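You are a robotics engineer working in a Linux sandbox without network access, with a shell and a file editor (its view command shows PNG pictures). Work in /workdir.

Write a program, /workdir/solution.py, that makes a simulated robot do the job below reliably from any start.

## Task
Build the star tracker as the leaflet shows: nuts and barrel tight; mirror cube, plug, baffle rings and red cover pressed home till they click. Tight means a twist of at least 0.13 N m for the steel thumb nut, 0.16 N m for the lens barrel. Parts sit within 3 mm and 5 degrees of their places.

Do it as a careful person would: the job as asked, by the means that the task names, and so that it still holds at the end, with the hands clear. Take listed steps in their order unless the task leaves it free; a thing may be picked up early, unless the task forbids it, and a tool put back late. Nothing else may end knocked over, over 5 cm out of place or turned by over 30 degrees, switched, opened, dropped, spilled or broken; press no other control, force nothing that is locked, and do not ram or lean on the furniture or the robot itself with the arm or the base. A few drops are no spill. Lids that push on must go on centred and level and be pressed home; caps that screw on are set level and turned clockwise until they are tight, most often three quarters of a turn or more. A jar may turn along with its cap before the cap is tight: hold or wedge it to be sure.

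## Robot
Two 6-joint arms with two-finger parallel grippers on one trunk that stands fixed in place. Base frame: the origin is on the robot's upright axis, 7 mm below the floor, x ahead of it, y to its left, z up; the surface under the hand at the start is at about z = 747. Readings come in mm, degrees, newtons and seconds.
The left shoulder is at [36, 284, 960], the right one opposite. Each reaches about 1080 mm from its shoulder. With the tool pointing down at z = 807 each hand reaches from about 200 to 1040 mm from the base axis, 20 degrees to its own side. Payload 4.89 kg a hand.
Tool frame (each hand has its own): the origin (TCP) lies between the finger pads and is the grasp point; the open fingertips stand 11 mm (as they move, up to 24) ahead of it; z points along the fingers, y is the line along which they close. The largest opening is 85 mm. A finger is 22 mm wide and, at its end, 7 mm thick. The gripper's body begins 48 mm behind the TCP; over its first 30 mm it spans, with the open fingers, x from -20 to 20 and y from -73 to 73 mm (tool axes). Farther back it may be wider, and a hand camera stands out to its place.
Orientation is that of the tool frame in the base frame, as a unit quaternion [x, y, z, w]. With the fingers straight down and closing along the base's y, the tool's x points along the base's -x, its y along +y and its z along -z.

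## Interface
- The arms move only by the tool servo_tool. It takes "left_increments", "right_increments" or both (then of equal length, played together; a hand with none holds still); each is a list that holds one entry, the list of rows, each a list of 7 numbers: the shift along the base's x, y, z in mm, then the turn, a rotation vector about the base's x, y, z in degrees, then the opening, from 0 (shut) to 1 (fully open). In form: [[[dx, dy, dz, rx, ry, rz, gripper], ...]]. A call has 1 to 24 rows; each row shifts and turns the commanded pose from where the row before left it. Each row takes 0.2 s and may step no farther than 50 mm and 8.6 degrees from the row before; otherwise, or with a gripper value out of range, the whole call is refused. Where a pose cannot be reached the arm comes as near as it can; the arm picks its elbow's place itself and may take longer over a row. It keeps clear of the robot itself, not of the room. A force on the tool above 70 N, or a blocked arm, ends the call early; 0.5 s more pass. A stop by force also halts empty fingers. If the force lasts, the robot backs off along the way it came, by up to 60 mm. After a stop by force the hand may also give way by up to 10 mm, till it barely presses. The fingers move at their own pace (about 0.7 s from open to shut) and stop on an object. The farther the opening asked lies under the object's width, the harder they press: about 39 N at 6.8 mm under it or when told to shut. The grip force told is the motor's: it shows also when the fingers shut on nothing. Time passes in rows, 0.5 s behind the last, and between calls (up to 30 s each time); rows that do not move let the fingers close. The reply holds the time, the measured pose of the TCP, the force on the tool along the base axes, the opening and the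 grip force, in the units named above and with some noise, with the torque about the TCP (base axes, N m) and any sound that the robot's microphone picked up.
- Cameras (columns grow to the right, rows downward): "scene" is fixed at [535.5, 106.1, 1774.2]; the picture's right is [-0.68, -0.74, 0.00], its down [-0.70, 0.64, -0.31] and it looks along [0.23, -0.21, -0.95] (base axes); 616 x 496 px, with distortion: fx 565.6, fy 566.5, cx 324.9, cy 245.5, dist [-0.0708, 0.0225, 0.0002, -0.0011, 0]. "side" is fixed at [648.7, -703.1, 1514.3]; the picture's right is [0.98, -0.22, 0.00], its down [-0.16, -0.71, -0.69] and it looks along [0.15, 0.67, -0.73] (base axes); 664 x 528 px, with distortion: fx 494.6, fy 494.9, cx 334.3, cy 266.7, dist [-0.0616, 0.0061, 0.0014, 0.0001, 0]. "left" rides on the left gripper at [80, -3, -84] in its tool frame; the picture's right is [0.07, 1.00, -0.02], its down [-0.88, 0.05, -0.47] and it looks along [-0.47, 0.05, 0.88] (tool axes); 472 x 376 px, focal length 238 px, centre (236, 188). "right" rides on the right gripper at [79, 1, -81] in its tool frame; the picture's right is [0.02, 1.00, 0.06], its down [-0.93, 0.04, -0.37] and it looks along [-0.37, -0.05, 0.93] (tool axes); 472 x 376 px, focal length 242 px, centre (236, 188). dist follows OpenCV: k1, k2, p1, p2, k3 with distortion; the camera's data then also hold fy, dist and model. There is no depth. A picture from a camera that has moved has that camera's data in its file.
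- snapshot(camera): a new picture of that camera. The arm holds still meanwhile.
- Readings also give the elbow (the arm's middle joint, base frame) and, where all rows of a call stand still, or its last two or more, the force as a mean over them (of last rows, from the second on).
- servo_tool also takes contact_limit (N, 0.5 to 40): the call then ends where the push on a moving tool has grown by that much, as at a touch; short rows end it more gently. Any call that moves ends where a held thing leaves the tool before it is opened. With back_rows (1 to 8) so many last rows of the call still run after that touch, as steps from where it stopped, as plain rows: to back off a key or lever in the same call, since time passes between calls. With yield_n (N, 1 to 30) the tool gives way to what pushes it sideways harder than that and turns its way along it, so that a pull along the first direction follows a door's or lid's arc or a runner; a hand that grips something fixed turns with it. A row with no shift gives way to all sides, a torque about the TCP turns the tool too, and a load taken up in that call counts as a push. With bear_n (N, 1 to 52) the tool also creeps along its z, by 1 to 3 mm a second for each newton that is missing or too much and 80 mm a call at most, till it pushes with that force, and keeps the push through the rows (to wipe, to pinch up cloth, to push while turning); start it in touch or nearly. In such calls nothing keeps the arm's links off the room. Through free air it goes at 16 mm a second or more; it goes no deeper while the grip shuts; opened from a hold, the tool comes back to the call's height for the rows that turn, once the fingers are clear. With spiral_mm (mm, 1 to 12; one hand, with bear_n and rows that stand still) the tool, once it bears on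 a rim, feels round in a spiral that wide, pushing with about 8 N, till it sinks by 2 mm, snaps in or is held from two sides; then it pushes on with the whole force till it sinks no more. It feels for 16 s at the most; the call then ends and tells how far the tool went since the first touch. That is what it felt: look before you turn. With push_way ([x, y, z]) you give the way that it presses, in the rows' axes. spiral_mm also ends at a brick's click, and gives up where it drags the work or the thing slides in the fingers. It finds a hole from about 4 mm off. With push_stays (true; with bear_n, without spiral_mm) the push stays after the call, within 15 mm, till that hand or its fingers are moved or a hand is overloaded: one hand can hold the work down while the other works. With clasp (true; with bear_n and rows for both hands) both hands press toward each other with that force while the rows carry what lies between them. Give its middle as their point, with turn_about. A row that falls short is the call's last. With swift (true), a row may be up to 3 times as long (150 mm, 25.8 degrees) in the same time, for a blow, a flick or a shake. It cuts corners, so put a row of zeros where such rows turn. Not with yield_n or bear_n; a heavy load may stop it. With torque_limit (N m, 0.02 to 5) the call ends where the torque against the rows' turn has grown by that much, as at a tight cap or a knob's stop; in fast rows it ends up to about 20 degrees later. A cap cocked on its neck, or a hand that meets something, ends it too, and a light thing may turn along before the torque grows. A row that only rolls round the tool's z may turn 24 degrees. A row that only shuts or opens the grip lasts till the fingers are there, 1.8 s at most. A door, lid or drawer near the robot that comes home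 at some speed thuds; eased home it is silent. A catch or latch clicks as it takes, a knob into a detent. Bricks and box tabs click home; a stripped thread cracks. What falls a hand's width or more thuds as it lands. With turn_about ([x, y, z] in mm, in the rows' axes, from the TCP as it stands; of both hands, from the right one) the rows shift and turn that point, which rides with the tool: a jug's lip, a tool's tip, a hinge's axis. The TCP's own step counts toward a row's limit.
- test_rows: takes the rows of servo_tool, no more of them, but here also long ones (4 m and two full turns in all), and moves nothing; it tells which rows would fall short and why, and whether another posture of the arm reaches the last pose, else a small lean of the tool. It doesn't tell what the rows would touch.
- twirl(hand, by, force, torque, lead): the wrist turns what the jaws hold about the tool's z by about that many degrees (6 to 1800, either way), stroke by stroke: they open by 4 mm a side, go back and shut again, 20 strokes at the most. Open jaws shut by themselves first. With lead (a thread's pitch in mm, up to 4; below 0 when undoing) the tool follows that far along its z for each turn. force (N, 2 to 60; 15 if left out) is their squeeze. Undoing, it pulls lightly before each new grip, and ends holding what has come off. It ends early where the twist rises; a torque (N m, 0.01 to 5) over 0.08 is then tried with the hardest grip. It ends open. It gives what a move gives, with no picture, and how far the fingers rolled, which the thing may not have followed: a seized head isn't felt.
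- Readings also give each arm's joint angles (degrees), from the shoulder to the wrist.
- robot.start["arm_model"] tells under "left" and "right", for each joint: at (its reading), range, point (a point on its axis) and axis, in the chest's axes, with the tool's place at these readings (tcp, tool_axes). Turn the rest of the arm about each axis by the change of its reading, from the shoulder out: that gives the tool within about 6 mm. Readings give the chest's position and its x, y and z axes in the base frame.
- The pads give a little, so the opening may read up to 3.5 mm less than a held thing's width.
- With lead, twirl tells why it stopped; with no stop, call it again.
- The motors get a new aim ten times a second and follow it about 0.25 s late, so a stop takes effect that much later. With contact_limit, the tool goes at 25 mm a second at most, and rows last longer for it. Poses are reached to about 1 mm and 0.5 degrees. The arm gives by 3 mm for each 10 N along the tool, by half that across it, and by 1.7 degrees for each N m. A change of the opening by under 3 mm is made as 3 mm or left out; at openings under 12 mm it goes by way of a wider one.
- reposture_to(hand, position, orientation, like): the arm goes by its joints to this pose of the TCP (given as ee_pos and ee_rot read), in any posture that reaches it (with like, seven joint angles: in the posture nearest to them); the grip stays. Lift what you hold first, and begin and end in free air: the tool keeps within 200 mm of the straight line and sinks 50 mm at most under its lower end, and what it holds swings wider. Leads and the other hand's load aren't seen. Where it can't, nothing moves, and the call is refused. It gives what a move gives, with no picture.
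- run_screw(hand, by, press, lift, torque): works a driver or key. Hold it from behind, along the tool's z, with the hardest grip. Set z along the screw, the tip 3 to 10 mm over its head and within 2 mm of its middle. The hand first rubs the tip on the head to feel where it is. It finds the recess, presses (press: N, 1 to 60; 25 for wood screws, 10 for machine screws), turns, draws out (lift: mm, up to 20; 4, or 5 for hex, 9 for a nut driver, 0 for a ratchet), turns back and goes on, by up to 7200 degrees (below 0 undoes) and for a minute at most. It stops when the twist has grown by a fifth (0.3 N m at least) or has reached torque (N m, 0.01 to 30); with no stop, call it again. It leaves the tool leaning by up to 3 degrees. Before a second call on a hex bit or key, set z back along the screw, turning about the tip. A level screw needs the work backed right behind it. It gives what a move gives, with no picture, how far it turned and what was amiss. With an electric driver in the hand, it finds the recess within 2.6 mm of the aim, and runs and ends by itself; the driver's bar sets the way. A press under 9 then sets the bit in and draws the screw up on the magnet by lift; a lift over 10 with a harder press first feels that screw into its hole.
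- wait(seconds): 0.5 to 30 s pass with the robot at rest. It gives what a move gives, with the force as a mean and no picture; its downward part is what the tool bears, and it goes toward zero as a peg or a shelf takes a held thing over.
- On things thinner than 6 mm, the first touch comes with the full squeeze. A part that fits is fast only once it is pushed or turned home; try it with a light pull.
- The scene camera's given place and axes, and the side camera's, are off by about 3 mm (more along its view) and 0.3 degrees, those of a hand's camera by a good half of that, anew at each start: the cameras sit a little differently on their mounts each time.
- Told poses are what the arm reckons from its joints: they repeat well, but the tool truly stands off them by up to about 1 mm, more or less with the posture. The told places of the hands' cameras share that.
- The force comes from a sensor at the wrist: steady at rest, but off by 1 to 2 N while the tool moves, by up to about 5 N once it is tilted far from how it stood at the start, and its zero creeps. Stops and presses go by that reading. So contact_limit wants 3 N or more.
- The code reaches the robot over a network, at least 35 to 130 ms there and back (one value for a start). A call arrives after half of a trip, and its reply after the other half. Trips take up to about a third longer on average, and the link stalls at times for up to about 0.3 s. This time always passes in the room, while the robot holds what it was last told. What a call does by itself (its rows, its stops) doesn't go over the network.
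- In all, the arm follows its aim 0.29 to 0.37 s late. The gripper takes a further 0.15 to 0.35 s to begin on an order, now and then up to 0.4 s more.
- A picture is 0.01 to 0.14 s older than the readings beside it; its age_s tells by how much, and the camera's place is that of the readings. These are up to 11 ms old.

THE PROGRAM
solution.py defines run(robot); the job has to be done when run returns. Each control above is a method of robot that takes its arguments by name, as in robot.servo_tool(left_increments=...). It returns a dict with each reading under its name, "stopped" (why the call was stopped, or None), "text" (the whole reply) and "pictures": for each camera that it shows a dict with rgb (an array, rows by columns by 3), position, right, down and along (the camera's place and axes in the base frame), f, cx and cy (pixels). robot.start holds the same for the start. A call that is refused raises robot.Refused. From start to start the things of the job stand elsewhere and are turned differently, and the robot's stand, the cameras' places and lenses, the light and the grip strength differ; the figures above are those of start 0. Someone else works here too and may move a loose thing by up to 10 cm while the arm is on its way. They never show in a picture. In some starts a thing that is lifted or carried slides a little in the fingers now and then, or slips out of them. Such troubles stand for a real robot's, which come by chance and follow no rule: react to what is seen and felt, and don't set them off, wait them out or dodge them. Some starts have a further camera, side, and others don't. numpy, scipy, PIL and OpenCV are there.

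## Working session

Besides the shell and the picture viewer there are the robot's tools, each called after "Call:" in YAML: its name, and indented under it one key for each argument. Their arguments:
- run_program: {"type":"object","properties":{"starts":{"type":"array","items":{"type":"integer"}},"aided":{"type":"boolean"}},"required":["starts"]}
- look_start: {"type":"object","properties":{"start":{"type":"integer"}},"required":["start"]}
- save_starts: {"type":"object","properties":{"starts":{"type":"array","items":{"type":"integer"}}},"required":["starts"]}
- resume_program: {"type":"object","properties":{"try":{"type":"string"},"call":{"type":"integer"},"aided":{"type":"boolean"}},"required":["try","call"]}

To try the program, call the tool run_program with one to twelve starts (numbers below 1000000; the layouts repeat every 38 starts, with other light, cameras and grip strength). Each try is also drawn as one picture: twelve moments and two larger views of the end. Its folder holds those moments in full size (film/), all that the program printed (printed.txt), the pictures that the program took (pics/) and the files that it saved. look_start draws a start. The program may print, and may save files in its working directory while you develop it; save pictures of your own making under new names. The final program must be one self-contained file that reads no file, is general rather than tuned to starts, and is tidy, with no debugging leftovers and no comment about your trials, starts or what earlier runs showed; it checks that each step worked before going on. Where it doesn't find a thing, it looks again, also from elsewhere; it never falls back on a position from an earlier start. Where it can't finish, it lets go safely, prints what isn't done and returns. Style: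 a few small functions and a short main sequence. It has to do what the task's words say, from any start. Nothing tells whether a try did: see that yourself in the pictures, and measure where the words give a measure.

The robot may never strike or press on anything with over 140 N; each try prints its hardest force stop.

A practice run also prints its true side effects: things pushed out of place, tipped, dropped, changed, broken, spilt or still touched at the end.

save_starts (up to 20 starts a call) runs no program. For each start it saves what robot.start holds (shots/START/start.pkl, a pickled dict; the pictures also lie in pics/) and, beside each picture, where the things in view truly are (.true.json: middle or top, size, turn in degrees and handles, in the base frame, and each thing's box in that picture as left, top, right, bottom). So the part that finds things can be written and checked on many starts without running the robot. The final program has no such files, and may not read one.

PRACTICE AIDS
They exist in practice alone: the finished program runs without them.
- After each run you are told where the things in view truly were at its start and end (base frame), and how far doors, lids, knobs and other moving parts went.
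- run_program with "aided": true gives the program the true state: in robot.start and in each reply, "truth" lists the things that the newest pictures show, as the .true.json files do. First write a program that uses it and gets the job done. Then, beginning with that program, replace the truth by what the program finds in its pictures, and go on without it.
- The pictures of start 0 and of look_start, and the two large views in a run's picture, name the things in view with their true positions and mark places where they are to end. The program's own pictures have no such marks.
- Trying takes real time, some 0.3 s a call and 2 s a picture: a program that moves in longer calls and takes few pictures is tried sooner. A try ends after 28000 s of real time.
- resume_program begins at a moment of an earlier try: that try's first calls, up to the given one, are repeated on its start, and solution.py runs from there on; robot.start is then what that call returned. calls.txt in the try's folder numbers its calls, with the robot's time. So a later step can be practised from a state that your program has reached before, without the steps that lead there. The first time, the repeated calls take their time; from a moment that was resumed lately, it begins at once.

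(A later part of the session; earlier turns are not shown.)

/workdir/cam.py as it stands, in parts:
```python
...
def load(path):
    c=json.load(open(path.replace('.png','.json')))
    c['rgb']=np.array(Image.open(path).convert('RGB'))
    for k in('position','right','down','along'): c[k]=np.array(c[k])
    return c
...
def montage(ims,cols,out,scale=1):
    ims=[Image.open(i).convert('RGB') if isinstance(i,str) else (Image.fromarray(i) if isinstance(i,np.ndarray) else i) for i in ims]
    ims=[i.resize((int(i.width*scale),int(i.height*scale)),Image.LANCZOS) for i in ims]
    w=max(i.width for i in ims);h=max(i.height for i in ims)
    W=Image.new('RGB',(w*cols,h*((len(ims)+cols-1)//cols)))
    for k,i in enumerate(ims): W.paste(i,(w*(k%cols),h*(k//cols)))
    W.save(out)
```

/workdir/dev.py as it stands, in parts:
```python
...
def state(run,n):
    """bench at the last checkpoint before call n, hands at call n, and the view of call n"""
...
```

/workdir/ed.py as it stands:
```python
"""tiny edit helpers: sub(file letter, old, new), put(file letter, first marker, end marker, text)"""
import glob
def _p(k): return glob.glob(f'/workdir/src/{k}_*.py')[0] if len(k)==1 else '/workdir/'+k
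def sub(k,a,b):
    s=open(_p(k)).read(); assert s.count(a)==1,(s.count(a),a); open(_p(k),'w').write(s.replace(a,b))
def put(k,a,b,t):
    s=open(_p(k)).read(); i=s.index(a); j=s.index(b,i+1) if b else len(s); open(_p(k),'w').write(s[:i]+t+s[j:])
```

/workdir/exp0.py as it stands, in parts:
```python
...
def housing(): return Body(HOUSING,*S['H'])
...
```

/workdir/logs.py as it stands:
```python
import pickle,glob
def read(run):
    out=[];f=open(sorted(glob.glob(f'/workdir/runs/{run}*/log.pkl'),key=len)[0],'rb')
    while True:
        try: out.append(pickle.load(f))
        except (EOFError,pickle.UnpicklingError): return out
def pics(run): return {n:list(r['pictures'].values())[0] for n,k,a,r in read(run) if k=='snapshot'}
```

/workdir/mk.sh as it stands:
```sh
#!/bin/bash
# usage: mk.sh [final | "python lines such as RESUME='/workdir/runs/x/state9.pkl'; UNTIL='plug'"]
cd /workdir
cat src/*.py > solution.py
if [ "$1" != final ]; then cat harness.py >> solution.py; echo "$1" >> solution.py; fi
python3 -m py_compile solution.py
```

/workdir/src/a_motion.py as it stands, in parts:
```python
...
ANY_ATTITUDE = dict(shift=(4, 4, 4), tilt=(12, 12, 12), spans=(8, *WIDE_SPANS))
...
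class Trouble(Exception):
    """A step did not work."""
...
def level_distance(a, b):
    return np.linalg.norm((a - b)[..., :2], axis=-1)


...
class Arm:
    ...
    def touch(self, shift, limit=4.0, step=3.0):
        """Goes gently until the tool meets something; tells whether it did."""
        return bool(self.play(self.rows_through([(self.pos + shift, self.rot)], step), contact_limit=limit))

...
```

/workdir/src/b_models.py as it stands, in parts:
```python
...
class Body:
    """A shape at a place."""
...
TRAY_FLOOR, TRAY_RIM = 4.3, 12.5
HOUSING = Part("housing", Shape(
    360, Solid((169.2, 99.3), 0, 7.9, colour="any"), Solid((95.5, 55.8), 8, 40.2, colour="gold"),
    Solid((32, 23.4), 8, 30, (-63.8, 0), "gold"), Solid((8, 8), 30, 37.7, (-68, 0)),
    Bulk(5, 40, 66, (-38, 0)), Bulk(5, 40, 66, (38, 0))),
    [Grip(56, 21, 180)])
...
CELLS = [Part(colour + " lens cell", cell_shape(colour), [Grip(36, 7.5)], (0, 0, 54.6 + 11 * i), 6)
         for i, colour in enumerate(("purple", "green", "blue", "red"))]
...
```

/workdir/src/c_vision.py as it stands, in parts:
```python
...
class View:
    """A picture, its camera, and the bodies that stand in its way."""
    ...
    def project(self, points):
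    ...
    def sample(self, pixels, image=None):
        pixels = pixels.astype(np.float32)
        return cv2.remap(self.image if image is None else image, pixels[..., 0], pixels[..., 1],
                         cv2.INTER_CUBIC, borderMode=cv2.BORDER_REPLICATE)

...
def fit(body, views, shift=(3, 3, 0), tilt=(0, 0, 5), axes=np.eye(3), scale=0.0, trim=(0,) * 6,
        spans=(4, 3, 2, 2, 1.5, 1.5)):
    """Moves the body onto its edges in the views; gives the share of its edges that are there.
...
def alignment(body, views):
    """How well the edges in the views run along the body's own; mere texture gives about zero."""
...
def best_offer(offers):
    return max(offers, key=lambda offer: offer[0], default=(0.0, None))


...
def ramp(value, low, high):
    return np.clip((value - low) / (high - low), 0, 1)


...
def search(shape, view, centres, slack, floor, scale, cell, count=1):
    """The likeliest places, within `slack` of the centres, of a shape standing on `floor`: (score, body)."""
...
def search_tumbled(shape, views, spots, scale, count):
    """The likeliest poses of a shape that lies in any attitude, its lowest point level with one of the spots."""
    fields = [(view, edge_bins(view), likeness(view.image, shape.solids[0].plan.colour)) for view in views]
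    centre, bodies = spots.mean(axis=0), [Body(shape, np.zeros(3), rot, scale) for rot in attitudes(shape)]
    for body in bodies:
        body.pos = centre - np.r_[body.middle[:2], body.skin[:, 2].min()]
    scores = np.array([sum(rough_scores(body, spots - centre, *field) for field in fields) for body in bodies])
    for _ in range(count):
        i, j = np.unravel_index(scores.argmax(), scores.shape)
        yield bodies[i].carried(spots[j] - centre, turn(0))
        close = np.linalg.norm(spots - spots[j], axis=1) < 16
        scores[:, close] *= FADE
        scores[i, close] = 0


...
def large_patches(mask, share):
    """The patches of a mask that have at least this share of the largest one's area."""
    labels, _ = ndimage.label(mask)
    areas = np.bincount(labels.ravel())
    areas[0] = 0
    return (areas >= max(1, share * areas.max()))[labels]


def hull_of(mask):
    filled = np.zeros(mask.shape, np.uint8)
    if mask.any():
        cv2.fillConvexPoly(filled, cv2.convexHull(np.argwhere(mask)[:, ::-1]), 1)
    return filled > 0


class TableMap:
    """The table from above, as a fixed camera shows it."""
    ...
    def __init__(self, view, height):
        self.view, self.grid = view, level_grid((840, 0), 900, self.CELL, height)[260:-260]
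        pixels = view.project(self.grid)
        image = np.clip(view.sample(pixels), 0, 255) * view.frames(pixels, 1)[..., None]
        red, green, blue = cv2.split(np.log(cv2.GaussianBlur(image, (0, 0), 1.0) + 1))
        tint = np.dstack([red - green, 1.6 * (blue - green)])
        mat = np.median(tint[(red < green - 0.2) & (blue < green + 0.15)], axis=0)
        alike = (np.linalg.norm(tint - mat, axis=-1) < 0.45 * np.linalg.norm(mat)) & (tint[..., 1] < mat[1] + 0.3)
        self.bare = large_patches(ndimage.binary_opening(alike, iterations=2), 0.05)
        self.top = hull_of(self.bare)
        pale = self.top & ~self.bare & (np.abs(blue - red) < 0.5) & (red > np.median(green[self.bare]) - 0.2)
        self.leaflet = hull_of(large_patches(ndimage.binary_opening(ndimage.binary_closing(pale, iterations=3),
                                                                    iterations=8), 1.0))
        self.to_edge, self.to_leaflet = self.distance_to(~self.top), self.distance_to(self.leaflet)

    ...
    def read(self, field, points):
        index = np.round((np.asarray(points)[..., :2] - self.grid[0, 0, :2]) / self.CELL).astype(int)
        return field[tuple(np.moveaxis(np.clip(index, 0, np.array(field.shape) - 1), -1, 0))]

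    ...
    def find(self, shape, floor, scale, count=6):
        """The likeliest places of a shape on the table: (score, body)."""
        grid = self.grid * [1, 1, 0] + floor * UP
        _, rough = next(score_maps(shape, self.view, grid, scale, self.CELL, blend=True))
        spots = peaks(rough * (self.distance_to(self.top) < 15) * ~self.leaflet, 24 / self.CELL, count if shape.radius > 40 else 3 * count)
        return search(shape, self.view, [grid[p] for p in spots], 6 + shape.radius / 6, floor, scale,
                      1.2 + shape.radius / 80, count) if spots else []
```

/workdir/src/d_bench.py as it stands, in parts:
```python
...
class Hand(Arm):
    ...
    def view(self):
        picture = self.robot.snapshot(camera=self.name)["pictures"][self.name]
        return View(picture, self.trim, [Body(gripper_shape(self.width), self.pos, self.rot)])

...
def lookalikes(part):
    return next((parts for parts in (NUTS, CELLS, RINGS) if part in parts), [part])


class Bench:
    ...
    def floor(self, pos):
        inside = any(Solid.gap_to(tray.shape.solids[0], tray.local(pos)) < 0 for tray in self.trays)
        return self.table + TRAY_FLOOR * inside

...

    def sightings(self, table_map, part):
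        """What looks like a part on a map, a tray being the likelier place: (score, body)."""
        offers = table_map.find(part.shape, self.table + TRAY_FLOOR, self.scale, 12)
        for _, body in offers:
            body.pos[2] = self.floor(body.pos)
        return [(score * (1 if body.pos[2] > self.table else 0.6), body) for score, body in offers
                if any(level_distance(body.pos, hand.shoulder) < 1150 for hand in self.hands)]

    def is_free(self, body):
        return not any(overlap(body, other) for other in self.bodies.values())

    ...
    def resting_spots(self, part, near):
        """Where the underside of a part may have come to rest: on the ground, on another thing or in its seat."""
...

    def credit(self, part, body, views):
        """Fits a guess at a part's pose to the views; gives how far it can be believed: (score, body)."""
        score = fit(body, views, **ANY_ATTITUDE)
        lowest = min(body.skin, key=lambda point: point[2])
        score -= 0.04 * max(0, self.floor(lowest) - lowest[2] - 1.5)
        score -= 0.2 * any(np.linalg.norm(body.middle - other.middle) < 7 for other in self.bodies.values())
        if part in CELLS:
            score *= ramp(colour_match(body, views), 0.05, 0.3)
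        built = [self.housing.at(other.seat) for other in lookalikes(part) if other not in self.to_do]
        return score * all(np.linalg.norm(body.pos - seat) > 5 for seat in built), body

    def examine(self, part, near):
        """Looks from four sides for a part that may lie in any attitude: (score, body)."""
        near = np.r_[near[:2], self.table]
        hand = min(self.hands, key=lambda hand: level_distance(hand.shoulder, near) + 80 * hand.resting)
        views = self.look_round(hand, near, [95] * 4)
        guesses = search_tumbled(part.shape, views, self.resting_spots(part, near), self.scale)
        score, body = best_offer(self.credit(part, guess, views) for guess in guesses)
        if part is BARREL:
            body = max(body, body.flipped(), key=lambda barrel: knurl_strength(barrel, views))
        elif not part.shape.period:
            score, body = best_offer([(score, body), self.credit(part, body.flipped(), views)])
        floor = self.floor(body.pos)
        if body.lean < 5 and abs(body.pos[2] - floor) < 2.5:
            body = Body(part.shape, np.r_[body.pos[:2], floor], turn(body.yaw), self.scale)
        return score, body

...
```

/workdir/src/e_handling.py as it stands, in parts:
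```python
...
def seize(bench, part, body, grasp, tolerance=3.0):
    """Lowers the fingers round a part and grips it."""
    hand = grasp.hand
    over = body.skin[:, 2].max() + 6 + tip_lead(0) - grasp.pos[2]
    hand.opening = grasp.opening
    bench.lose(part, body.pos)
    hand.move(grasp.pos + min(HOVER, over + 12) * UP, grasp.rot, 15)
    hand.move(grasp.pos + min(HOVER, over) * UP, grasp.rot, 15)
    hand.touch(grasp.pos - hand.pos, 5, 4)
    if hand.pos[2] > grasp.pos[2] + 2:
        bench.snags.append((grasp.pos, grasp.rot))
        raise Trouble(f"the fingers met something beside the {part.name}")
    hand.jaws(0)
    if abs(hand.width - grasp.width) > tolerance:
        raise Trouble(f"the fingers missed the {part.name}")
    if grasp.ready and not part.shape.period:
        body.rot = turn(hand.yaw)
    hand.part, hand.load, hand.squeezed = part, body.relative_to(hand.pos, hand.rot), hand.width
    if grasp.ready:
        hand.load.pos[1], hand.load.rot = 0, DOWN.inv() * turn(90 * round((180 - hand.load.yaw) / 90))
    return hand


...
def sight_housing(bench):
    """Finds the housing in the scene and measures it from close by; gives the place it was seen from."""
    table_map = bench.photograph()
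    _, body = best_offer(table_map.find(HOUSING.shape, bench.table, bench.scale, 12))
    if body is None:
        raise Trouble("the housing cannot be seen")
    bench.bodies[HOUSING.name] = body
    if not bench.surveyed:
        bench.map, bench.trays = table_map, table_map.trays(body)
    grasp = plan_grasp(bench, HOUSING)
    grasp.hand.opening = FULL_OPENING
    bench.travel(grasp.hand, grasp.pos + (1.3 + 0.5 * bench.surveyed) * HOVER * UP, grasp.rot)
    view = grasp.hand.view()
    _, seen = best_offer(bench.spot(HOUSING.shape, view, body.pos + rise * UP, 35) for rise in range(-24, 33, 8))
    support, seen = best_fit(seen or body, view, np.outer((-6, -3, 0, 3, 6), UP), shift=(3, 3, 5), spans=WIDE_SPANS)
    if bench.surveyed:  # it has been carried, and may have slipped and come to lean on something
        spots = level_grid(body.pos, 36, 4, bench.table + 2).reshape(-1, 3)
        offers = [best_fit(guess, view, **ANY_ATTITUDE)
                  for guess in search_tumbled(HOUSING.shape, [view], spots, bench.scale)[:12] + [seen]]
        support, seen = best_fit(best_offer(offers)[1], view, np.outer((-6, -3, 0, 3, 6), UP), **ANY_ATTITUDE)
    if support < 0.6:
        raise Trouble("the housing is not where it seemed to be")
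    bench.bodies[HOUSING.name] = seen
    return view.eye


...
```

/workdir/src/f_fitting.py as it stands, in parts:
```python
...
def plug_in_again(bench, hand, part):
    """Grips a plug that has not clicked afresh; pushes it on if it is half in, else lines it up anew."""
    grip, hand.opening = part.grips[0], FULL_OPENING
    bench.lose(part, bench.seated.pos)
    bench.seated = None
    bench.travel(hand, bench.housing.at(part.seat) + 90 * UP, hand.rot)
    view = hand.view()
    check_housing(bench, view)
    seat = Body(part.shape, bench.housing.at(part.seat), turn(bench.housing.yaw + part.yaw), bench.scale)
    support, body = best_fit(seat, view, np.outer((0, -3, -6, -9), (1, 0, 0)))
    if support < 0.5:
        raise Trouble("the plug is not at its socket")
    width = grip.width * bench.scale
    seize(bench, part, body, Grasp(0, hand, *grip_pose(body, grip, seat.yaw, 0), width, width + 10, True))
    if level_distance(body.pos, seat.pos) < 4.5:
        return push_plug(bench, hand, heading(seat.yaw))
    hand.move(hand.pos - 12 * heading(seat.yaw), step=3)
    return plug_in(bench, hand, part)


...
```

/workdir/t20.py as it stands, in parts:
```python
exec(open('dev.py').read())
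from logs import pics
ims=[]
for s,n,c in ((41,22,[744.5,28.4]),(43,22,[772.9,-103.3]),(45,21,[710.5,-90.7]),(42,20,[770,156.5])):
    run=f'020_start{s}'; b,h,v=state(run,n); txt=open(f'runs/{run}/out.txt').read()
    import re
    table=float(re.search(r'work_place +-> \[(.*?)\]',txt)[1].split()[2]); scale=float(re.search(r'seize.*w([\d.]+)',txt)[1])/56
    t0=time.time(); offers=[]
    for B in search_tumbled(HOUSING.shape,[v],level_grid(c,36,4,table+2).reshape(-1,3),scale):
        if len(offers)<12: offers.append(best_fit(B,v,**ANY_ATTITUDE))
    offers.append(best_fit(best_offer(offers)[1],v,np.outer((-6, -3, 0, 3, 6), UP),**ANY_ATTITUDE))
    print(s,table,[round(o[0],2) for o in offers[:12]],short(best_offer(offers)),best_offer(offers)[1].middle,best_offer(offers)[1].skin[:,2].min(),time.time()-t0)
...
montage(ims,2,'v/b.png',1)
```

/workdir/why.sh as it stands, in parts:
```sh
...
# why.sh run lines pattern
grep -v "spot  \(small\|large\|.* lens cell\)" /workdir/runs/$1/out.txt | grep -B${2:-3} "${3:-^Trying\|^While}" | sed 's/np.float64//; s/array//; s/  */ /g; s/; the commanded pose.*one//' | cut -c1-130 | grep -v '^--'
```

```bash
cd /workdir && cat > /tmp/e.py <<'EOF'
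from ed import *
sub('c','scores[:, close] *= FADE','scores[:, close] *= 0.96')
put('d','    def credit(','        if part in CELLS:','''    def credit(self, part, body, views):
        """Fits a guess at a part's pose to the views; gives how far it can be believed: (score, body)."""
        score = fit(body, views, **ANY_ATTITUDE) * ramp(alignment(body, views), 0, 0.5)
        lowest = min(body.skin, key=lambda point: point[2])
        score -= 0.04 * max(0, self.floor(lowest) - lowest[2] - 1.5)
        score -= 0.07 * sum(level_distance(pos, body.middle) < 20 for pos, _ in self.snags)
        score -= 0.2 * any(np.linalg.norm(body.middle - self.bodies[other.name].middle) < 7
                           for other in lookalikes(part) if other.name in self.bodies)
''')
sub('d','''        guesses = search_tumbled(part.shape, views, self.resting_spots(part, near), self.scale)
''','''        shape, spots = part.shape, self.resting_spots(part, near)
        guesses = list(search_tumbled(shape, views, spots, self.scale, 80 if shape.radius < 30 else 40))
        guesses += [body for view in views[1:3] for _, body in
                    search(shape, view, [near], 112, self.table + 2, self.scale, 0.8 + shape.radius / 80, 3)]
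''')
sub('d','elif not part.shape.period:\n            score, body = best_offer([(score','elif not shape.period:\n            score, body = best_offer([(score')
sub('d','body = Body(part.shape, np.r_[body.pos[:2], floor]','body = Body(shape, np.r_[body.pos[:2], floor]')
sub('e','search_tumbled(HOUSING.shape, [view], spots, bench.scale)[:12] + [seen]]','[*search_tumbled(HOUSING.shape, [view], spots, bench.scale, 12), seen]]')
sub('e','''    hand.touch(grasp.pos - hand.pos, 5, 4)
    if hand.pos[2] > grasp.pos[2] + 2:
        bench.snags.append((grasp.pos, grasp.rot))
        raise''','''    hand.touch(grasp.pos - hand.pos, 5, 4)
    bench.snags.append((grasp.pos, grasp.rot))
    if hand.pos[2] > grasp.pos[2] + 2:
        raise''')
sub('e','''        raise Trouble(f"the fingers missed the {part.name}")
''','''        raise Trouble(f"the fingers missed the {part.name}")
    bench.snags.pop()
''')
sub('f','''    bench.seated = None
    bench.housing.shape =''','''    bench.seated, bench.snags = None, []
    bench.housing.shape =''')
sub('t20.py','.reshape(-1,3),scale):','.reshape(-1,3),scale,12):')
EOF
PYTHONPATH=. python3 /tmp/e.py && ./mk.sh "" && cat dev.py | head -40 && python3 t20.py
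```

```text
"""common dev prelude: exec(open('dev.py').read())"""
import sys,json,glob
exec(''.join(open(f).read() for f in sorted(glob.glob('/workdir/src/*.py')))+open('/workdir/harness.py').read())
from cam import load,montage
from logs import read
FITLOG=()
def state(run,n):
    """bench at the last checkpoint before call n, hands at call n, and the view of call n"""
    global REC
    d=sorted(glob.glob(f'/workdir/runs/{run}*'),key=len)[0]; L=read(run)
    k=max(m for m in (int(f.split('state')[-1][:-4]) for f in glob.glob(d+'/state*.pkl')) if m<=n)
    b=Loader(open(f'{d}/state{k}.pkl','rb')).load()[2]; v=h=None
    for m,kind,a,r in L:
        if m>n: break
        for g in b.hands:
            if g.name+'_increments' in a: g.reply=r
        if kind=='snapshot':
            h=next((g for g in b.hands if g.name==a['camera']),None); p=r['pictures'][a['camera']]
            v=View(p,h.trim,[Body(gripper_shape(h.width),h.pos,h.rot)]) if h else View(p,b.scene_trim)
    return b,h,v
def overlay(v,bodies,half=40,k=6,centre=None):
    c=np.round(v.project(bodies[0].pos if centre is None else centre)).astype(int); M=np.array([[k,0,k*(half-c[0])],[0,k,k*(half-c[1])]],float)
    im=cv2.warpAffine(np.array(v.picture['rgb'],np.uint8),M,(2*half*k,2*half*k),flags=cv2.INTER_CUBIC)
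    for B in bodies:
        P=B.at(B.shape.edges(B.local(v.eye),1.5)[0]); P=P[v.sees(P)]
        for q in v.project(P): cv2.circle(im,tuple((M@[*q,1]).astype(int)),1,(255,0,255),-1)
    return im
if os.path.exists('/workdir/v/b.png'): os.remove('/workdir/v/b.png')
41 730.6 [0.55, 0.24, 0.85, 0.4, 0.51, 0.45, 0.21, 0.26, 0.33, 0.35, 0.29, 0.43] 0.87 [743.1  34.6 743. ]/-159.7/L11 [743.8  29.  773.2] 731.6236843024856 3.8741261959075928
43 737.3 [0.94, 0.67, 0.8, 0.92, 0.44, 0.4, 0.91, 0.67, 0.4, 0.43, 0.37, 0.27] 0.94 [ 778.6 -107.3  766.7]/-32.7/L23 [ 768.2 -100.1  796.3] 733.5101837500766 3.7826337814331055
45 742.2 [0.75, 0.5, 0.59, 0.33, 0.36, 0.41, 0.4, 0.44, 0.95, 0.39, 0.45, 0.44] 0.96 [725.3 -76.2 780.2]/-65.2/L42 [705.2 -83.6 803.7] 742.8236517831735 3.4458999633789062
42 729.5 [0.94, 0.58, 0.39, 0.33, 0.39, 0.5, 0.29, 0.35, 0.52, 0.36, 0.24, 0.38] 0.94 [765.6 156.2 740.6]/157.8/L7 [766.5 152.5 771.1] 730.7072508302502 3.7643167972564697
```

```bash
cd /workdir && ./mk.sh "DROP_RATE=0.12" && cat drops2.py drops3.py >> solution.py && python3 -m py_compile solution.py && rm -rf src_022 && cp -r src src_022
```

```text
(no output)
```

Call:
run_program:
  starts: [40,41,42,46,49,50,51,52]

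```text
start 40: the program ran to its end; ended at 1778 s after 790 calls; force stops 0; side effects: none; picture: runs/022_start40/film.png
truly, at the start (base frame, mm): tracker housing middle [772.0, -188.0, 768.0], turned -94.0 degrees; detector board middle [830.0, 13.0, 746.0], turned -153.0 degrees; lens mount middle [860.0, 132.0, 749.0], turned -105.0 degrees; purple lens cell middle [788.0, 189.0, 747.0], turned 107.0 degrees; green lens cell middle [766.0, 136.0, 747.0], turned -102.0 degrees; blue lens cell middle [762.0, 82.0, 747.0], turned -86.0 degrees; red lens cell middle [734.0, -6.0, 747.0], turned 109.0 degrees; steel thumb nut middle [678.0, -19.0, 749.0], turned -55.0 degrees; steel thumb nut middle [655.0, 77.0, 749.0], turned -135.0 degrees; lens barrel middle [723.0, -353.0, 770.0], turned 97.0 degrees; smallest baffle ring middle [700.0, -433.0, 750.0], turned 153.0 degrees; small baffle ring middle [777.0, -570.0, 750.0], turned -171.0 degrees; large baffle ring middle [815.0, -396.0, 750.0], turned 37.0 degrees; largest baffle ring middle [808.0, -463.0, 750.0], turned -71.0 degrees; baffle cover middle [666.0, -552.0, 747.0], turned 57.0 degrees; mirror cube middle [659.0, 131.0, 748.0], turned -106.0 degrees
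truly, at the end (base frame, mm): tracker housing middle [696.0, -121.0, 768.0], turned 178.0 degrees; detector board middle [696.0, -121.0, 777.0], turned 178.0 degrees; lens mount middle [696.0, -121.0, 785.0], turned -2.0 degrees; purple lens cell middle [696.0, -121.0, 798.0], turned 151.0 degrees; green lens cell middle [696.0, -121.0, 809.0], turned -144.0 degrees; blue lens cell middle [696.0, -120.0, 819.0], turned -72.0 degrees; red lens cell middle [696.0, -120.0, 830.0], turned 113.0 degrees; steel thumb nut middle [733.0, -122.0, 796.0], turned -44.0 degrees; steel thumb nut middle [658.0, -120.0, 796.0], turned -103.0 degrees; lens barrel middle [696.0, -121.0, 818.0], turned -151.0 degrees; smallest baffle ring middle [696.0, -121.0, 853.0], turned 151.0 degrees; small baffle ring middle [696.0, -121.0, 869.0], turned -141.0 degrees; large baffle ring middle [696.0, -121.0, 885.0], turned 95.0 degrees; largest baffle ring middle [696.0, -121.0, 901.0], turned -128.0 degrees; baffle cover middle [696.0, -121.0, 914.0], turned -5.0 degrees; mirror cube middle [763.0, -123.0, 774.0], turned -91.0 degrees
DROP housing | DROP lens mount | DROP far thumb nut | fingers met something beside the far thumb nut | fingers met something beside the far thumb nut | fingers met something beside the far thumb nut | fingers met something beside the far thumb nut | plug is not home | blue lens cell was taken for the purple lens cell | DROP red lens cell | largest baffle ring was taken for the small baffle ring | small baffle ring is not where it seemed to be | DROP largest baffle ring | The star tracker is built. |

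start 41: the program ran to its end; ended at 1654 s after 756 calls; force stops 0; side effects: none; picture: runs/022_start41/film.png
truly, at the start (base frame, mm): tracker housing middle [654.0, -80.0, 765.0], turned -112.0 degrees; detector board middle [925.0, 93.0, 745.0], turned -139.0 degrees; lens mount middle [948.0, 200.0, 748.0], turned 90.0 degrees; purple lens cell middle [864.0, 224.0, 746.0], turned -123.0 degrees; green lens cell middle [852.0, 158.0, 746.0], turned -79.0 degrees; blue lens cell middle [828.0, 102.0, 746.0], turned -176.0 degrees; red lens cell middle [868.0, 277.0, 746.0], turned 130.0 degrees; steel thumb nut middle [798.0, 205.0, 748.0], turned -75.0 degrees; steel thumb nut middle [764.0, 168.0, 748.0], turned -20.0 degrees; lens barrel middle [655.0, -233.0, 767.0], turned -54.0 degrees; smallest baffle ring middle [797.0, -423.0, 749.0], turned -93.0 degrees; small baffle ring middle [753.0, -236.0, 749.0], turned -172.0 degrees; large baffle ring middle [777.0, -348.0, 749.0], turned 63.0 degrees; largest baffle ring middle [633.0, -338.0, 749.0], turned -23.0 degrees; baffle cover middle [684.0, -426.0, 746.0], turned 25.0 degrees; mirror cube middle [782.0, 78.0, 747.0], turned 76.0 degrees
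truly, at the end (base frame, mm): tracker housing middle [750.0, -36.0, 765.0], turned -180.0 degrees; detector board middle [750.0, -36.0, 773.0], turned -180.0 degrees; lens mount middle [750.0, -37.0, 781.0], turned 180.0 degrees; purple lens cell middle [750.0, -37.0, 793.0], turned -123.0 degrees; green lens cell middle [749.0, -37.0, 803.0], turned -78.0 degrees; blue lens cell middle [749.0, -37.0, 813.0], turned -176.0 degrees; red lens cell middle [749.0, -37.0, 823.0], turned 86.0 degrees; steel thumb nut middle [714.0, -36.0, 791.0], turned 46.0 degrees; steel thumb nut middle [785.0, -36.0, 791.0], turned -45.0 degrees; lens barrel middle [750.0, -37.0, 812.0], turned 149.0 degrees; smallest baffle ring middle [750.0, -37.0, 845.0], turned -94.0 degrees; small baffle ring middle [750.0, -37.0, 860.0], turned -174.0 degrees; large baffle ring middle [750.0, -37.0, 875.0], turned 63.0 degrees; largest baffle ring middle [750.0, -37.0, 890.0], turned -24.0 degrees; baffle cover middle [750.0, -37.0, 902.0], turned 25.0 degrees; mirror cube middle [813.0, -36.0, 771.0], turned 0.0 degrees
DROP housing | detector board is not where it seemed to be | DROP detector board | DROP near thumb nut | fingers missed the near thumb nut | plug is not home | blue lens cell is not where it seemed to be | large baffle ring was taken for the smallest baffle ring | DROP small baffle ring | The star tracker is built. |

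start 42: the program ran to its end; ended at 1490 s after 688 calls; force stops 0; side effects: none; picture: runs/022_start42/film.png
truly, at the start (base frame, mm): tracker housing middle [763.0, 72.0, 762.0], turned 156.0 degrees; detector board middle [815.0, 235.0, 742.0], turned 91.0 degrees; lens mount middle [815.0, 375.0, 744.0], turned 57.0 degrees; purple lens cell middle [730.0, 215.0, 743.0], turned -97.0 degrees; green lens cell middle [718.0, 343.0, 743.0], turned 152.0 degrees; blue lens cell middle [712.0, 287.0, 743.0], turned 148.0 degrees; red lens cell middle [724.0, 417.0, 743.0], turned -150.0 degrees; steel thumb nut middle [651.0, 203.0, 744.0], turned 173.0 degrees; steel thumb nut middle [648.0, 263.0, 744.0], turned 111.0 degrees; lens barrel middle [759.0, -231.0, 764.0], turned -84.0 degrees; smallest baffle ring middle [939.0, -301.0, 745.0], turned 154.0 degrees; small baffle ring middle [780.0, -304.0, 745.0], turned -25.0 degrees; large baffle ring middle [859.0, -162.0, 745.0], turned 30.0 degrees; largest baffle ring middle [926.0, -222.0, 745.0], turned 71.0 degrees; baffle cover middle [819.0, -380.0, 743.0], turned -76.0 degrees; mirror cube middle [681.0, 324.0, 743.0], turned 13.0 degrees
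truly, at the end (base frame, mm): tracker housing middle [761.0, -20.0, 762.0], turned 169.0 degrees; detector board middle [761.0, -20.0, 770.0], turned -11.0 degrees; lens mount middle [761.0, -20.0, 777.0], turned 169.0 degrees; purple lens cell middle [761.0, -20.0, 789.0], turned -48.0 degrees; green lens cell middle [761.0, -20.0, 800.0], turned 146.0 degrees; blue lens cell middle [761.0, -20.0, 810.0], turned 136.0 degrees; red lens cell middle [761.0, -20.0, 820.0], turned 161.0 degrees; steel thumb nut middle [726.0, -14.0, 788.0], turned 126.0 degrees; steel thumb nut middle [796.0, -27.0, 788.0], turned 63.0 degrees; lens barrel middle [761.0, -20.0, 808.0], turned -144.0 degrees; smallest baffle ring middle [761.0, -21.0, 842.0], turned 142.0 degrees; small baffle ring middle [761.0, -21.0, 857.0], turned -36.0 degrees; large baffle ring middle [761.0, -21.0, 872.0], turned 64.0 degrees; largest baffle ring middle [761.0, -21.0, 886.0], turned 61.0 degrees; baffle cover middle [761.0, -21.0, 899.0], turned -45.0 degrees; mirror cube middle [823.0, -32.0, 767.0], turned -11.0 degrees
DROP housing | detector board is not where it seemed to be | plug is not home | red lens cell was taken for the blue lens cell | left  row 18 (left hand): the held thing left the tool | red lens cell is not where it seemed to be | right  row 8 (right hand): the held thing left the tool | right  row 8 (right hand): the held thing left the tool | largest baffle ring was taken for the smallest baffle ring | fingers missed the smallest baffle ring | The star tracker is built. |

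start 46: the program ran to its end; ended at 1427 s after 656 calls; force stops 0; side effects: none; picture: runs/022_start46/film.png
truly, at the start (base frame, mm): tracker housing middle [884.0, -253.0, 762.0], turned 175.0 degrees; detector board middle [983.0, 24.0, 742.0], turned -151.0 degrees; lens mount middle [988.0, 202.0, 745.0], turned 68.0 degrees; purple lens cell middle [919.0, 165.0, 743.0], turned 14.0 degrees; green lens cell middle [916.0, 113.0, 743.0], turned 20.0 degrees; blue lens cell middle [895.0, 49.0, 743.0], turned -95.0 degrees; red lens cell middle [901.0, 215.0, 743.0], turned 89.0 degrees; steel thumb nut middle [826.0, 58.0, 745.0], turned 94.0 degrees; steel thumb nut middle [806.0, 100.0, 745.0], turned 147.0 degrees; lens barrel middle [671.0, -329.0, 765.0], turned -2.0 degrees; smallest baffle ring middle [779.0, -543.0, 746.0], turned 99.0 degrees; small baffle ring middle [644.0, -452.0, 746.0], turned 57.0 degrees; large baffle ring middle [765.0, -450.0, 746.0], turned 111.0 degrees; largest baffle ring middle [651.0, -552.0, 746.0], turned 8.0 degrees; baffle cover middle [807.0, -357.0, 743.0], turned -69.0 degrees; mirror cube middle [814.0, 155.0, 744.0], turned 68.0 degrees
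truly, at the end (base frame, mm): tracker housing middle [723.0, -82.0, 762.0], turned 179.0 degrees; detector board middle [724.0, -82.0, 771.0], turned 179.0 degrees; lens mount middle [723.0, -82.0, 778.0], turned -2.0 degrees; purple lens cell middle [723.0, -83.0, 790.0], turned 23.0 degrees; green lens cell middle [723.0, -82.0, 800.0], turned 34.0 degrees; blue lens cell middle [723.0, -82.0, 811.0], turned -81.0 degrees; red lens cell middle [723.0, -82.0, 821.0], turned 87.0 degrees; steel thumb nut middle [759.0, -83.0, 789.0], turned -134.0 degrees; steel thumb nut middle [688.0, -81.0, 789.0], turned -99.0 degrees; lens barrel middle [723.0, -82.0, 809.0], turned 128.0 degrees; smallest baffle ring middle [723.0, -82.0, 843.0], turned 113.0 degrees; small baffle ring middle [723.0, -82.0, 858.0], turned 71.0 degrees; large baffle ring middle [723.0, -82.0, 873.0], turned 124.0 degrees; largest baffle ring middle [723.0, -82.0, 888.0], turned -54.0 degrees; baffle cover middle [723.0, -82.0, 900.0], turned -131.0 degrees; mirror cube middle [786.0, -84.0, 768.0], turned 89.0 degrees
DROP housing | DROP near thumb nut | plug is not home | fingers met something beside the mirror cube | red lens cell was taken for the green lens cell | large baffle ring was taken for the smallest baffle ring | The star tracker is built. |

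start 49: the program ran to its end; ended at 1314 s after 587 calls; force stops 0; side effects: none; picture: runs/022_start49/film.png
truly, at the start (base frame, mm): tracker housing middle [895.0, 44.0, 767.0], turned 102.0 degrees; detector board middle [937.0, 245.0, 747.0], turned 35.0 degrees; lens mount middle [834.0, 362.0, 750.0], turned -54.0 degrees; purple lens cell middle [833.0, 252.0, 748.0], turned 120.0 degrees; green lens cell middle [776.0, 349.0, 748.0], turned 75.0 degrees; blue lens cell middle [872.0, 227.0, 748.0], turned 12.0 degrees; red lens cell middle [791.0, 296.0, 748.0], turned -156.0 degrees; steel thumb nut middle [790.0, 169.0, 750.0], turned -5.0 degrees; steel thumb nut middle [789.0, 200.0, 750.0], turned -7.0 degrees; lens barrel middle [791.0, -211.0, 770.0], turned -10.0 degrees; smallest baffle ring middle [794.0, -283.0, 751.0], turned 17.0 degrees; small baffle ring middle [896.0, -363.0, 751.0], turned 126.0 degrees; large baffle ring middle [903.0, -293.0, 751.0], turned 36.0 degrees; largest baffle ring middle [894.0, -195.0, 751.0], turned 103.0 degrees; baffle cover middle [770.0, -359.0, 748.0], turned 48.0 degrees; mirror cube middle [706.0, 261.0, 749.0], turned -25.0 degrees
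truly, at the end (base frame, mm): tracker housing middle [747.0, 3.0, 767.0], turned 169.0 degrees; detector board middle [747.0, 3.0, 776.0], turned -11.0 degrees; lens mount middle [747.0, 3.0, 783.0], turned -11.0 degrees; purple lens cell middle [747.0, 3.0, 795.0], turned 109.0 degrees; green lens cell middle [747.0, 3.0, 806.0], turned 84.0 degrees; blue lens cell middle [747.0, 3.0, 816.0], turned 15.0 degrees; red lens cell middle [791.0, 296.0, 748.0], turned -156.0 degrees; steel thumb nut middle [712.0, 10.0, 794.0], turned 90.0 degrees; steel thumb nut middle [781.0, -4.0, 794.0], turned 17.0 degrees; lens barrel middle [791.0, -211.0, 770.0], turned -10.0 degrees; smallest baffle ring middle [794.0, -283.0, 751.0], turned 17.0 degrees; small baffle ring middle [896.0, -363.0, 751.0], turned 126.0 degrees; large baffle ring middle [903.0, -293.0, 751.0], turned 36.0 degrees; largest baffle ring middle [894.0, -195.0, 751.0], turned 103.0 degrees; baffle cover middle [770.0, -359.0, 748.0], turned 48.0 degrees; mirror cube middle [809.0, -9.0, 773.0], turned -11.0 degrees
DROP housing | far thumb nut is not where it seemed to be | near thumb nut is not where it seemed to be | plug is not home | fingers met something beside the mirror cube | DROP green lens cell | red lens cell is out of reach | red lens cell is out of reach | red lens cell is out of reach | red lens cell is out of reach | red lens cell is out of reach | red lens cell is out of reach | red lens cell is out of reach | red lens cell is out of reach | red lens cell is out of reach | red lens cell is out of reach | Not done: red lens cell, lens barrel, smallest baffle ring, small baffle ring, large baffle ring, largest baffle ring, red cover |

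start 50: the program ran to its end; ended at 1370 s after 652 calls; force stops 0; side effects: none; picture: runs/022_start50/film.png
truly, at the start (base frame, mm): tracker housing middle [730.0, 106.0, 771.0], turned -153.0 degrees; detector board middle [907.0, 252.0, 750.0], turned 147.0 degrees; lens mount middle [877.0, 412.0, 753.0], turned 82.0 degrees; purple lens cell middle [815.0, 261.0, 751.0], turned 106.0 degrees; green lens cell middle [811.0, 472.0, 751.0], turned -35.0 degrees; blue lens cell middle [792.0, 375.0, 751.0], turned 129.0 degrees; red lens cell middle [790.0, 307.0, 751.0], turned 125.0 degrees; steel thumb nut middle [737.0, 273.0, 752.0], turned 148.0 degrees; steel thumb nut middle [710.0, 294.0, 752.0], turned -175.0 degrees; lens barrel middle [812.0, -73.0, 773.0], turned 36.0 degrees; smallest baffle ring middle [817.0, -150.0, 754.0], turned 33.0 degrees; small baffle ring middle [924.0, -176.0, 754.0], turned -101.0 degrees; large baffle ring middle [838.0, -262.0, 754.0], turned 124.0 degrees; largest baffle ring middle [943.0, -265.0, 754.0], turned 11.0 degrees; baffle cover middle [950.0, -65.0, 751.0], turned -26.0 degrees; mirror cube middle [736.0, 400.0, 752.0], turned -80.0 degrees
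truly, at the end (base frame, mm): tracker housing middle [727.0, 52.0, 771.0], turned 171.0 degrees; detector board middle [727.0, 52.0, 780.0], turned 171.0 degrees; lens mount middle [727.0, 51.0, 788.0], turned -9.0 degrees; purple lens cell middle [728.0, 51.0, 800.0], turned 111.0 degrees; green lens cell middle [728.0, 52.0, 811.0], turned 45.0 degrees; blue lens cell middle [727.0, 52.0, 822.0], turned 119.0 degrees; red lens cell middle [727.0, 52.0, 832.0], turned 116.0 degrees; steel thumb nut middle [691.0, 58.0, 799.0], turned 56.0 degrees; steel thumb nut middle [763.0, 46.0, 799.0], turned -158.0 degrees; lens barrel middle [727.0, 51.0, 820.0], turned -143.0 degrees; smallest baffle ring middle [727.0, 51.0, 855.0], turned 24.0 degrees; small baffle ring middle [727.0, 51.0, 871.0], turned -110.0 degrees; large baffle ring middle [728.0, 51.0, 886.0], turned 115.0 degrees; largest baffle ring middle [728.0, 51.0, 902.0], turned 61.0 degrees; baffle cover middle [728.0, 51.0, 915.0], turned -51.0 degrees; mirror cube middle [792.0, 41.0, 777.0], turned -99.0 degrees
DROP housing | left  row 7 (left hand): the held thing left the tool | plug is not home | mirror cube is not where it seemed to be | red lens cell was taken for the green lens cell | large baffle ring was taken for the smallest baffle ring | The star tracker is built. |

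start 51: the program ran to its end; ended at 1368 s after 660 calls; force stops 0; side effects: none; picture: runs/022_start51/film.png
truly, at the start (base frame, mm): tracker housing middle [770.0, -59.0, 770.0], turned -33.0 degrees; detector board middle [939.0, 103.0, 748.0], turned -95.0 degrees; lens mount middle [986.0, 203.0, 751.0], turned 79.0 degrees; purple lens cell middle [934.0, 297.0, 749.0], turned 117.0 degrees; green lens cell middle [934.0, 237.0, 749.0], turned 106.0 degrees; blue lens cell middle [900.0, 177.0, 749.0], turned 63.0 degrees; red lens cell middle [869.0, 114.0, 749.0], turned -23.0 degrees; steel thumb nut middle [816.0, 104.0, 750.0], turned 112.0 degrees; steel thumb nut middle [802.0, 173.0, 750.0], turned 134.0 degrees; lens barrel middle [704.0, -265.0, 772.0], turned -94.0 degrees; smallest baffle ring middle [866.0, -403.0, 752.0], turned -139.0 degrees; small baffle ring middle [735.0, -339.0, 752.0], turned -109.0 degrees; large baffle ring middle [769.0, -426.0, 752.0], turned -179.0 degrees; largest baffle ring middle [878.0, -322.0, 752.0], turned -82.0 degrees; baffle cover middle [829.0, -271.0, 749.0], turned 12.0 degrees; mirror cube middle [856.0, 238.0, 750.0], turned 45.0 degrees
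truly, at the end (base frame, mm): tracker housing middle [761.0, -20.0, 770.0], turned 174.0 degrees; detector board middle [761.0, -20.0, 779.0], turned 174.0 degrees; lens mount middle [761.0, -20.0, 787.0], turned 174.0 degrees; purple lens cell middle [761.0, -20.0, 800.0], turned 35.0 degrees; green lens cell middle [761.0, -20.0, 811.0], turned 99.0 degrees; blue lens cell middle [762.0, -20.0, 822.0], turned 56.0 degrees; red lens cell middle [762.0, -20.0, 833.0], turned -15.0 degrees; steel thumb nut middle [723.0, -15.0, 798.0], turned -135.0 degrees; steel thumb nut middle [799.0, -24.0, 798.0], turned -110.0 degrees; lens barrel middle [761.0, -20.0, 820.0], turned 100.0 degrees; smallest baffle ring middle [761.0, -20.0, 856.0], turned 178.0 degrees; small baffle ring middle [761.0, -20.0, 872.0], turned -116.0 degrees; large baffle ring middle [761.0, -20.0, 888.0], turned -170.0 degrees; largest baffle ring middle [761.0, -20.0, 904.0], turned -90.0 degrees; baffle cover middle [761.0, -20.0, 917.0], turned 5.0 degrees; mirror cube middle [829.0, -27.0, 776.0], turned 84.0 degrees
DROP housing | left  row 5 (left hand): the held thing left the tool | plug is not home | blue lens cell was taken for the purple lens cell | DROP smallest baffle ring | largest baffle ring was taken for the small baffle ring | The star tracker is built. |

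start 52: the program ran to its end; ended at 1845 s after 858 calls; force stops 0; side effects: none; picture: runs/022_start52/film.png
truly, at the start (base frame, mm): tracker housing middle [729.0, -84.0, 766.0], turned -13.0 degrees; detector board middle [862.0, -5.0, 745.0], turned 178.0 degrees; lens mount middle [890.0, 159.0, 748.0], turned 170.0 degrees; purple lens cell middle [782.0, 11.0, 746.0], turned -70.0 degrees; green lens cell middle [788.0, 151.0, 746.0], turned 119.0 degrees; blue lens cell middle [790.0, 79.0, 746.0], turned 104.0 degrees; red lens cell middle [817.0, 230.0, 746.0], turned -30.0 degrees; steel thumb nut middle [684.0, 28.0, 747.0], turned -161.0 degrees; steel thumb nut middle [718.0, 112.0, 747.0], turned 72.0 degrees; lens barrel middle [754.0, -272.0, 768.0], turned 156.0 degrees; smallest baffle ring middle [738.0, -358.0, 749.0], turned -81.0 degrees; small baffle ring middle [896.0, -440.0, 749.0], turned 127.0 degrees; large baffle ring middle [882.0, -328.0, 749.0], turned 17.0 degrees; largest baffle ring middle [751.0, -436.0, 749.0], turned -125.0 degrees; baffle cover middle [881.0, -239.0, 746.0], turned -69.0 degrees; mirror cube middle [705.0, 163.0, 747.0], turned -58.0 degrees
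truly, at the end (base frame, mm): tracker housing middle [719.0, -92.0, 766.0], turned 179.0 degrees; detector board middle [719.0, -92.0, 774.0], turned -1.0 degrees; lens mount middle [719.0, -92.0, 782.0], turned 178.0 degrees; purple lens cell middle [719.0, -92.0, 794.0], turned 18.0 degrees; green lens cell middle [719.0, -92.0, 804.0], turned 122.0 degrees; blue lens cell middle [719.0, -92.0, 815.0], turned 69.0 degrees; red lens cell middle [720.0, -92.0, 825.0], turned -91.0 degrees; steel thumb nut middle [683.0, -91.0, 792.0], turned -142.0 degrees; steel thumb nut middle [755.0, -93.0, 792.0], turned 139.0 degrees; lens barrel middle [719.0, -92.0, 813.0], turned -27.0 degrees; smallest baffle ring middle [719.0, -92.0, 847.0], turned -79.0 degrees; small baffle ring middle [719.0, -92.0, 862.0], turned 125.0 degrees; large baffle ring middle [719.0, -92.0, 877.0], turned 16.0 degrees; largest baffle ring middle [719.0, -92.0, 892.0], turned -127.0 degrees; baffle cover middle [719.0, -92.0, 905.0], turned -72.0 degrees; mirror cube middle [783.0, -93.0, 771.0], turned -2.0 degrees
DROP housing | detector board is not where it seemed to be | near thumb nut is not where it seemed to be | DROP near thumb nut | fingers met something beside the near thumb nut | fingers met something beside the plug | fingers missed the plug | fingers missed the plug | plug is not home | red lens cell was taken for the green lens cell | DROP blue lens cell | large baffle ring was taken for the smallest baffle ring | DROP large baffle ring | DROP red cover | The star tracker is built. |
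```

```bash
cd /workdir; grep -n "MIXED\|survey" runs/022_start49/out.txt | cut -c1-900; grep -A28 "===== red lens cell" runs/022_start49/out.txt | sed 's/np.float64//; s/array//; s/  */ /g' | cut -c1-150
```

```text
15:[11 42s] survey    ->  {'detector board': '[933.6 244.8 742.6]/37.4', 'lens mount': '[830.8 361.8 742.6]/124.0', 'far thumb nut': '[787.8 170.5 742.6]/0.0', 'near thumb nut': '[787.8 200.3 742.6]/0.0', 'plug': '[701.1 324.9 742.6]/44.3', 'mirror cube': '[705.  261.  742.6]/63.0', 'purple lens cell': '[827.8 252.  742.6]/0.0', 'green lens cell': '[773.4 348.8 742.6]/0.0', 'blue lens cell': '[868.4 226.8 742.6]/0.0', 'red lens cell': '[787.8 294.8 742.6]/0.0', 'lens barrel': '[ 787.5 -208.8  742.6]/0.0', 'smallest baffle ring': '[ 789.6 -280.8  742.6]/0.0', 'small baffle ring': '[ 890.7 -360.   742.6]/0.0', 'large baffle ring': '[ 897.6 -289.8  742.6]/0.0', 'largest baffle ring': '[ 890.4 -192.6  742.6]/0.0', 'red cover': '[ 766.  -354.6  742.6]/0.0'}
16:[11 42s] MIXED near thumb nut mirror cube red lens cell
17:[11 42s] MIXED smallest baffle ring small baffle ring largest baffle ring
78:[113 294s] survey    ->  {'detector board': '', 'lens mount': '', 'far thumb nut': '[789.2 201.3 740.8]/-0.1', 'near thumb nut': '[705.  261.  740.8]/0.0', 'plug': '[701.1 324.9 740.8]/44.3', 'mirror cube': '[787.8 294.8 740.8]/63.0', 'purple lens cell': '[827.8 252.  740.8]/0.0', 'green lens cell': '[775.6 348.2 740.8]/0.0', 'blue lens cell': '[871.7 226.6 740.8]/0.0', 'red lens cell': '[1097.  -224.3  736.5]/0.0', 'lens barrel': '[ 787.5 -208.8  740.8]/0.0', 'smallest baffle ring': '[ 890.7 -360.   740.8]/0.0', 'small baffle ring': '[ 890.4 -192.6  740.8]/0.0', 'large baffle ring': '[ 897.6 -289.8  740.8]/0.0', 'largest baffle ring': '[ 789.6 -280.8  740.8]/0.0', 'red cover':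 '[ 766.  -354.6  740.8]/0.0'}
[469 1021s] ===== red lens cell 14:51:17 cpu 119
[469 1021s] plan_grasp red lens cell -> right c57.6 [1087.5 -229.8 767.7] [ 21. -36.4 -150. ] o12 False 
[474 1036s] spot red lens cell [1097. -224.3 736.5] 15 -> 0.45 [1100.3 -218.9 736.5]/0.0 
Trying again: the red lens cell is out of reach
[486 1061s] examine red lens cell [1100.3 -218.9 736.5] -> 0.76 [1166.5 -233.9 752.7]/74.6/L96 
Trying again: the red lens cell is out of reach
[498 1090s] examine red lens cell [1166.5 -233.9 752.7] -> 0.82 [1155.3 -199.9 752.7]/78.2/L90 
Trying again: the red lens cell is out of reach
[510 1120s] examine red lens cell [1155.3 -199.9 752.7] -> 0.84 [1158.5 -231.1 746.1]/11.7/L56 
Trying again: the red lens cell is out of reach
[522 1149s] examine red lens cell [1158.5 -231.1 746.1] -> 0.93 [1155.3 -200.5 752.4]/68.3/L86 
Trying again: the red lens cell is out of reach
[534 1179s] examine red lens cell [1155.3 -200.5 752.4] -> 0.82 [1155.9 -230.4 748.2]/5.3/L58 
Trying again: the red lens cell is out of reach
[546 1209s] examine red lens cell [1155.9 -230.4 748.2] -> 0.85 [1147.6 -195.9 755.4]/-46.1/L73 
Trying again: the red lens cell is out of reach
[558 1238s] examine red lens cell [1147.6 -195.9 755.4] -> 0.92 [1160.7 -232.7 752.6]/78.4/L92 
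Trying again: the red lens cell is out of reach
[570 1268s] examine red lens cell [1160.7 -232.7 752.6] -> 0.82 [1151.1 -202. 754.9]/72.1/L88 
Trying again: the red lens cell is out of reach
[582 1298s] examine red lens cell [1151.1 -202. 754.9] -> 0.87 [1159.3 -230.4 746.1]/4.7/L58 
Trying again: the red lens cell is out of reach
[585 1308s] ===== park 14:54:57 cpu 180
Not done: red lens cell, lens barrel, smallest baffle ring, small baffle ring, large baffle ring, largest baffle ring, red cover
```

```bash
cd /workdir && cat > /tmp/t.py <<'EOF'
exec(open('dev.py').read())
b,h,v=state('022_start49',474)
for p in ([1097,-224],[1166,-234],[1155,-200],[1147,-196]): print(p,b.map.read(b.map.to_leaflet,np.array(p,float)),b.map.read(b.map.to_edge,np.array(p,float)))
im=np.array(v.picture['rgb'],np.uint8); b2,h2,v2=state('022_start49',486)
m=b.map; top=np.clip(m.view.sample(m.view.project(m.grid)),0,255).astype(np.uint8); top[m.leaflet&~ndimage.binary_erosion(m.leaflet)]=(255,0,255)
montage([im,np.array(v2.picture['rgb'],np.uint8),np.ascontiguousarray(top[105:481,200:672])],3,'v/b.png',1)
EOF
python3 /tmp/t.py
```

```text
[1097, -224] 0.0 339.10883
[1166, -234] 0.0 334.8
[1155, -200] 0.0 368.61768
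[1147, -196] 0.0 370.8
```

View /workdir/v/b.png

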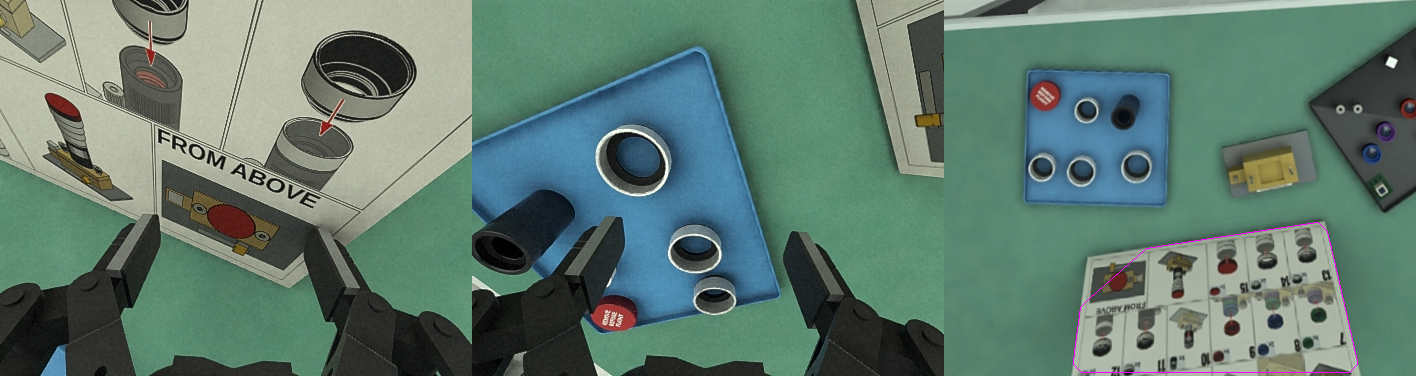

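```bash
cd /workdir && cat > /tmp/e.py <<'EOF'
from ed import *
put('c','        self.leaflet = hull_of(','        self.to_edge,','''        pale = ndimage.binary_fill_holes(ndimage.binary_closing(pale, iterations=3))
        self.leaflet = hull_of(large_patches(ndimage.binary_opening(pale, iterations=8), 1.0))
''')
put('d','    def sightings(','    def is_free(','''    def is_possible(self, body):
        """Whether a loose part could be there: within reach, and not a picture on the leaflet."""
        return (self.map.read(self.map.to_leaflet, body.middle) > 0
                and any(level_distance(body.pos, hand.shoulder) < 1150 for hand in self.hands))

    def sightings(self, table_map, part):
        """What looks like a part on a map, a tray being the likelier place: (score, body)."""
        offers = table_map.find(part.shape, self.table + TRAY_FLOOR, self.scale, 12)
        for _, body in offers:
            body.pos[2] = self.floor(body.pos)
        return [(score * (1 if body.pos[2] > self.table else 0.6), body) for score, body in offers
                if self.is_possible(body)]

''')
sub('d','return score * all(np.linalg.norm(body.pos - seat) > 5 for seat in built), body','return score * self.is_possible(body) * all(np.linalg.norm(body.pos - seat) > 5 for seat in built), body')
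EOF
PYTHONPATH=. python3 /tmp/e.py; cat > /tmp/t.py <<'EOF'
exec(open('dev.py').read())
ims=[]
for s in range(38):
    st=pickle.load(open(f'shots/{s}/start.pkl','rb')); m=TableMap(View(st['pictures']['scene']),748)
    top=np.clip(m.view.sample(m.view.project(m.grid)),0,255).astype(np.uint8); top[m.leaflet&~ndimage.binary_erosion(m.leaflet,iterations=3)]=(255,0,255)
    c=np.argwhere(m.leaflet).mean(axis=0); M=np.array([[.4,0,80-.4*c[1]],[0,.4,70-.4*c[0]]])
    ims.append(cv2.warpAffine(top,M,(160,120)))
montage(ims,8,'v/b.png',1)
EOF
ls shots | wc -l; python3 /tmp/t.py
```

```text
40
```

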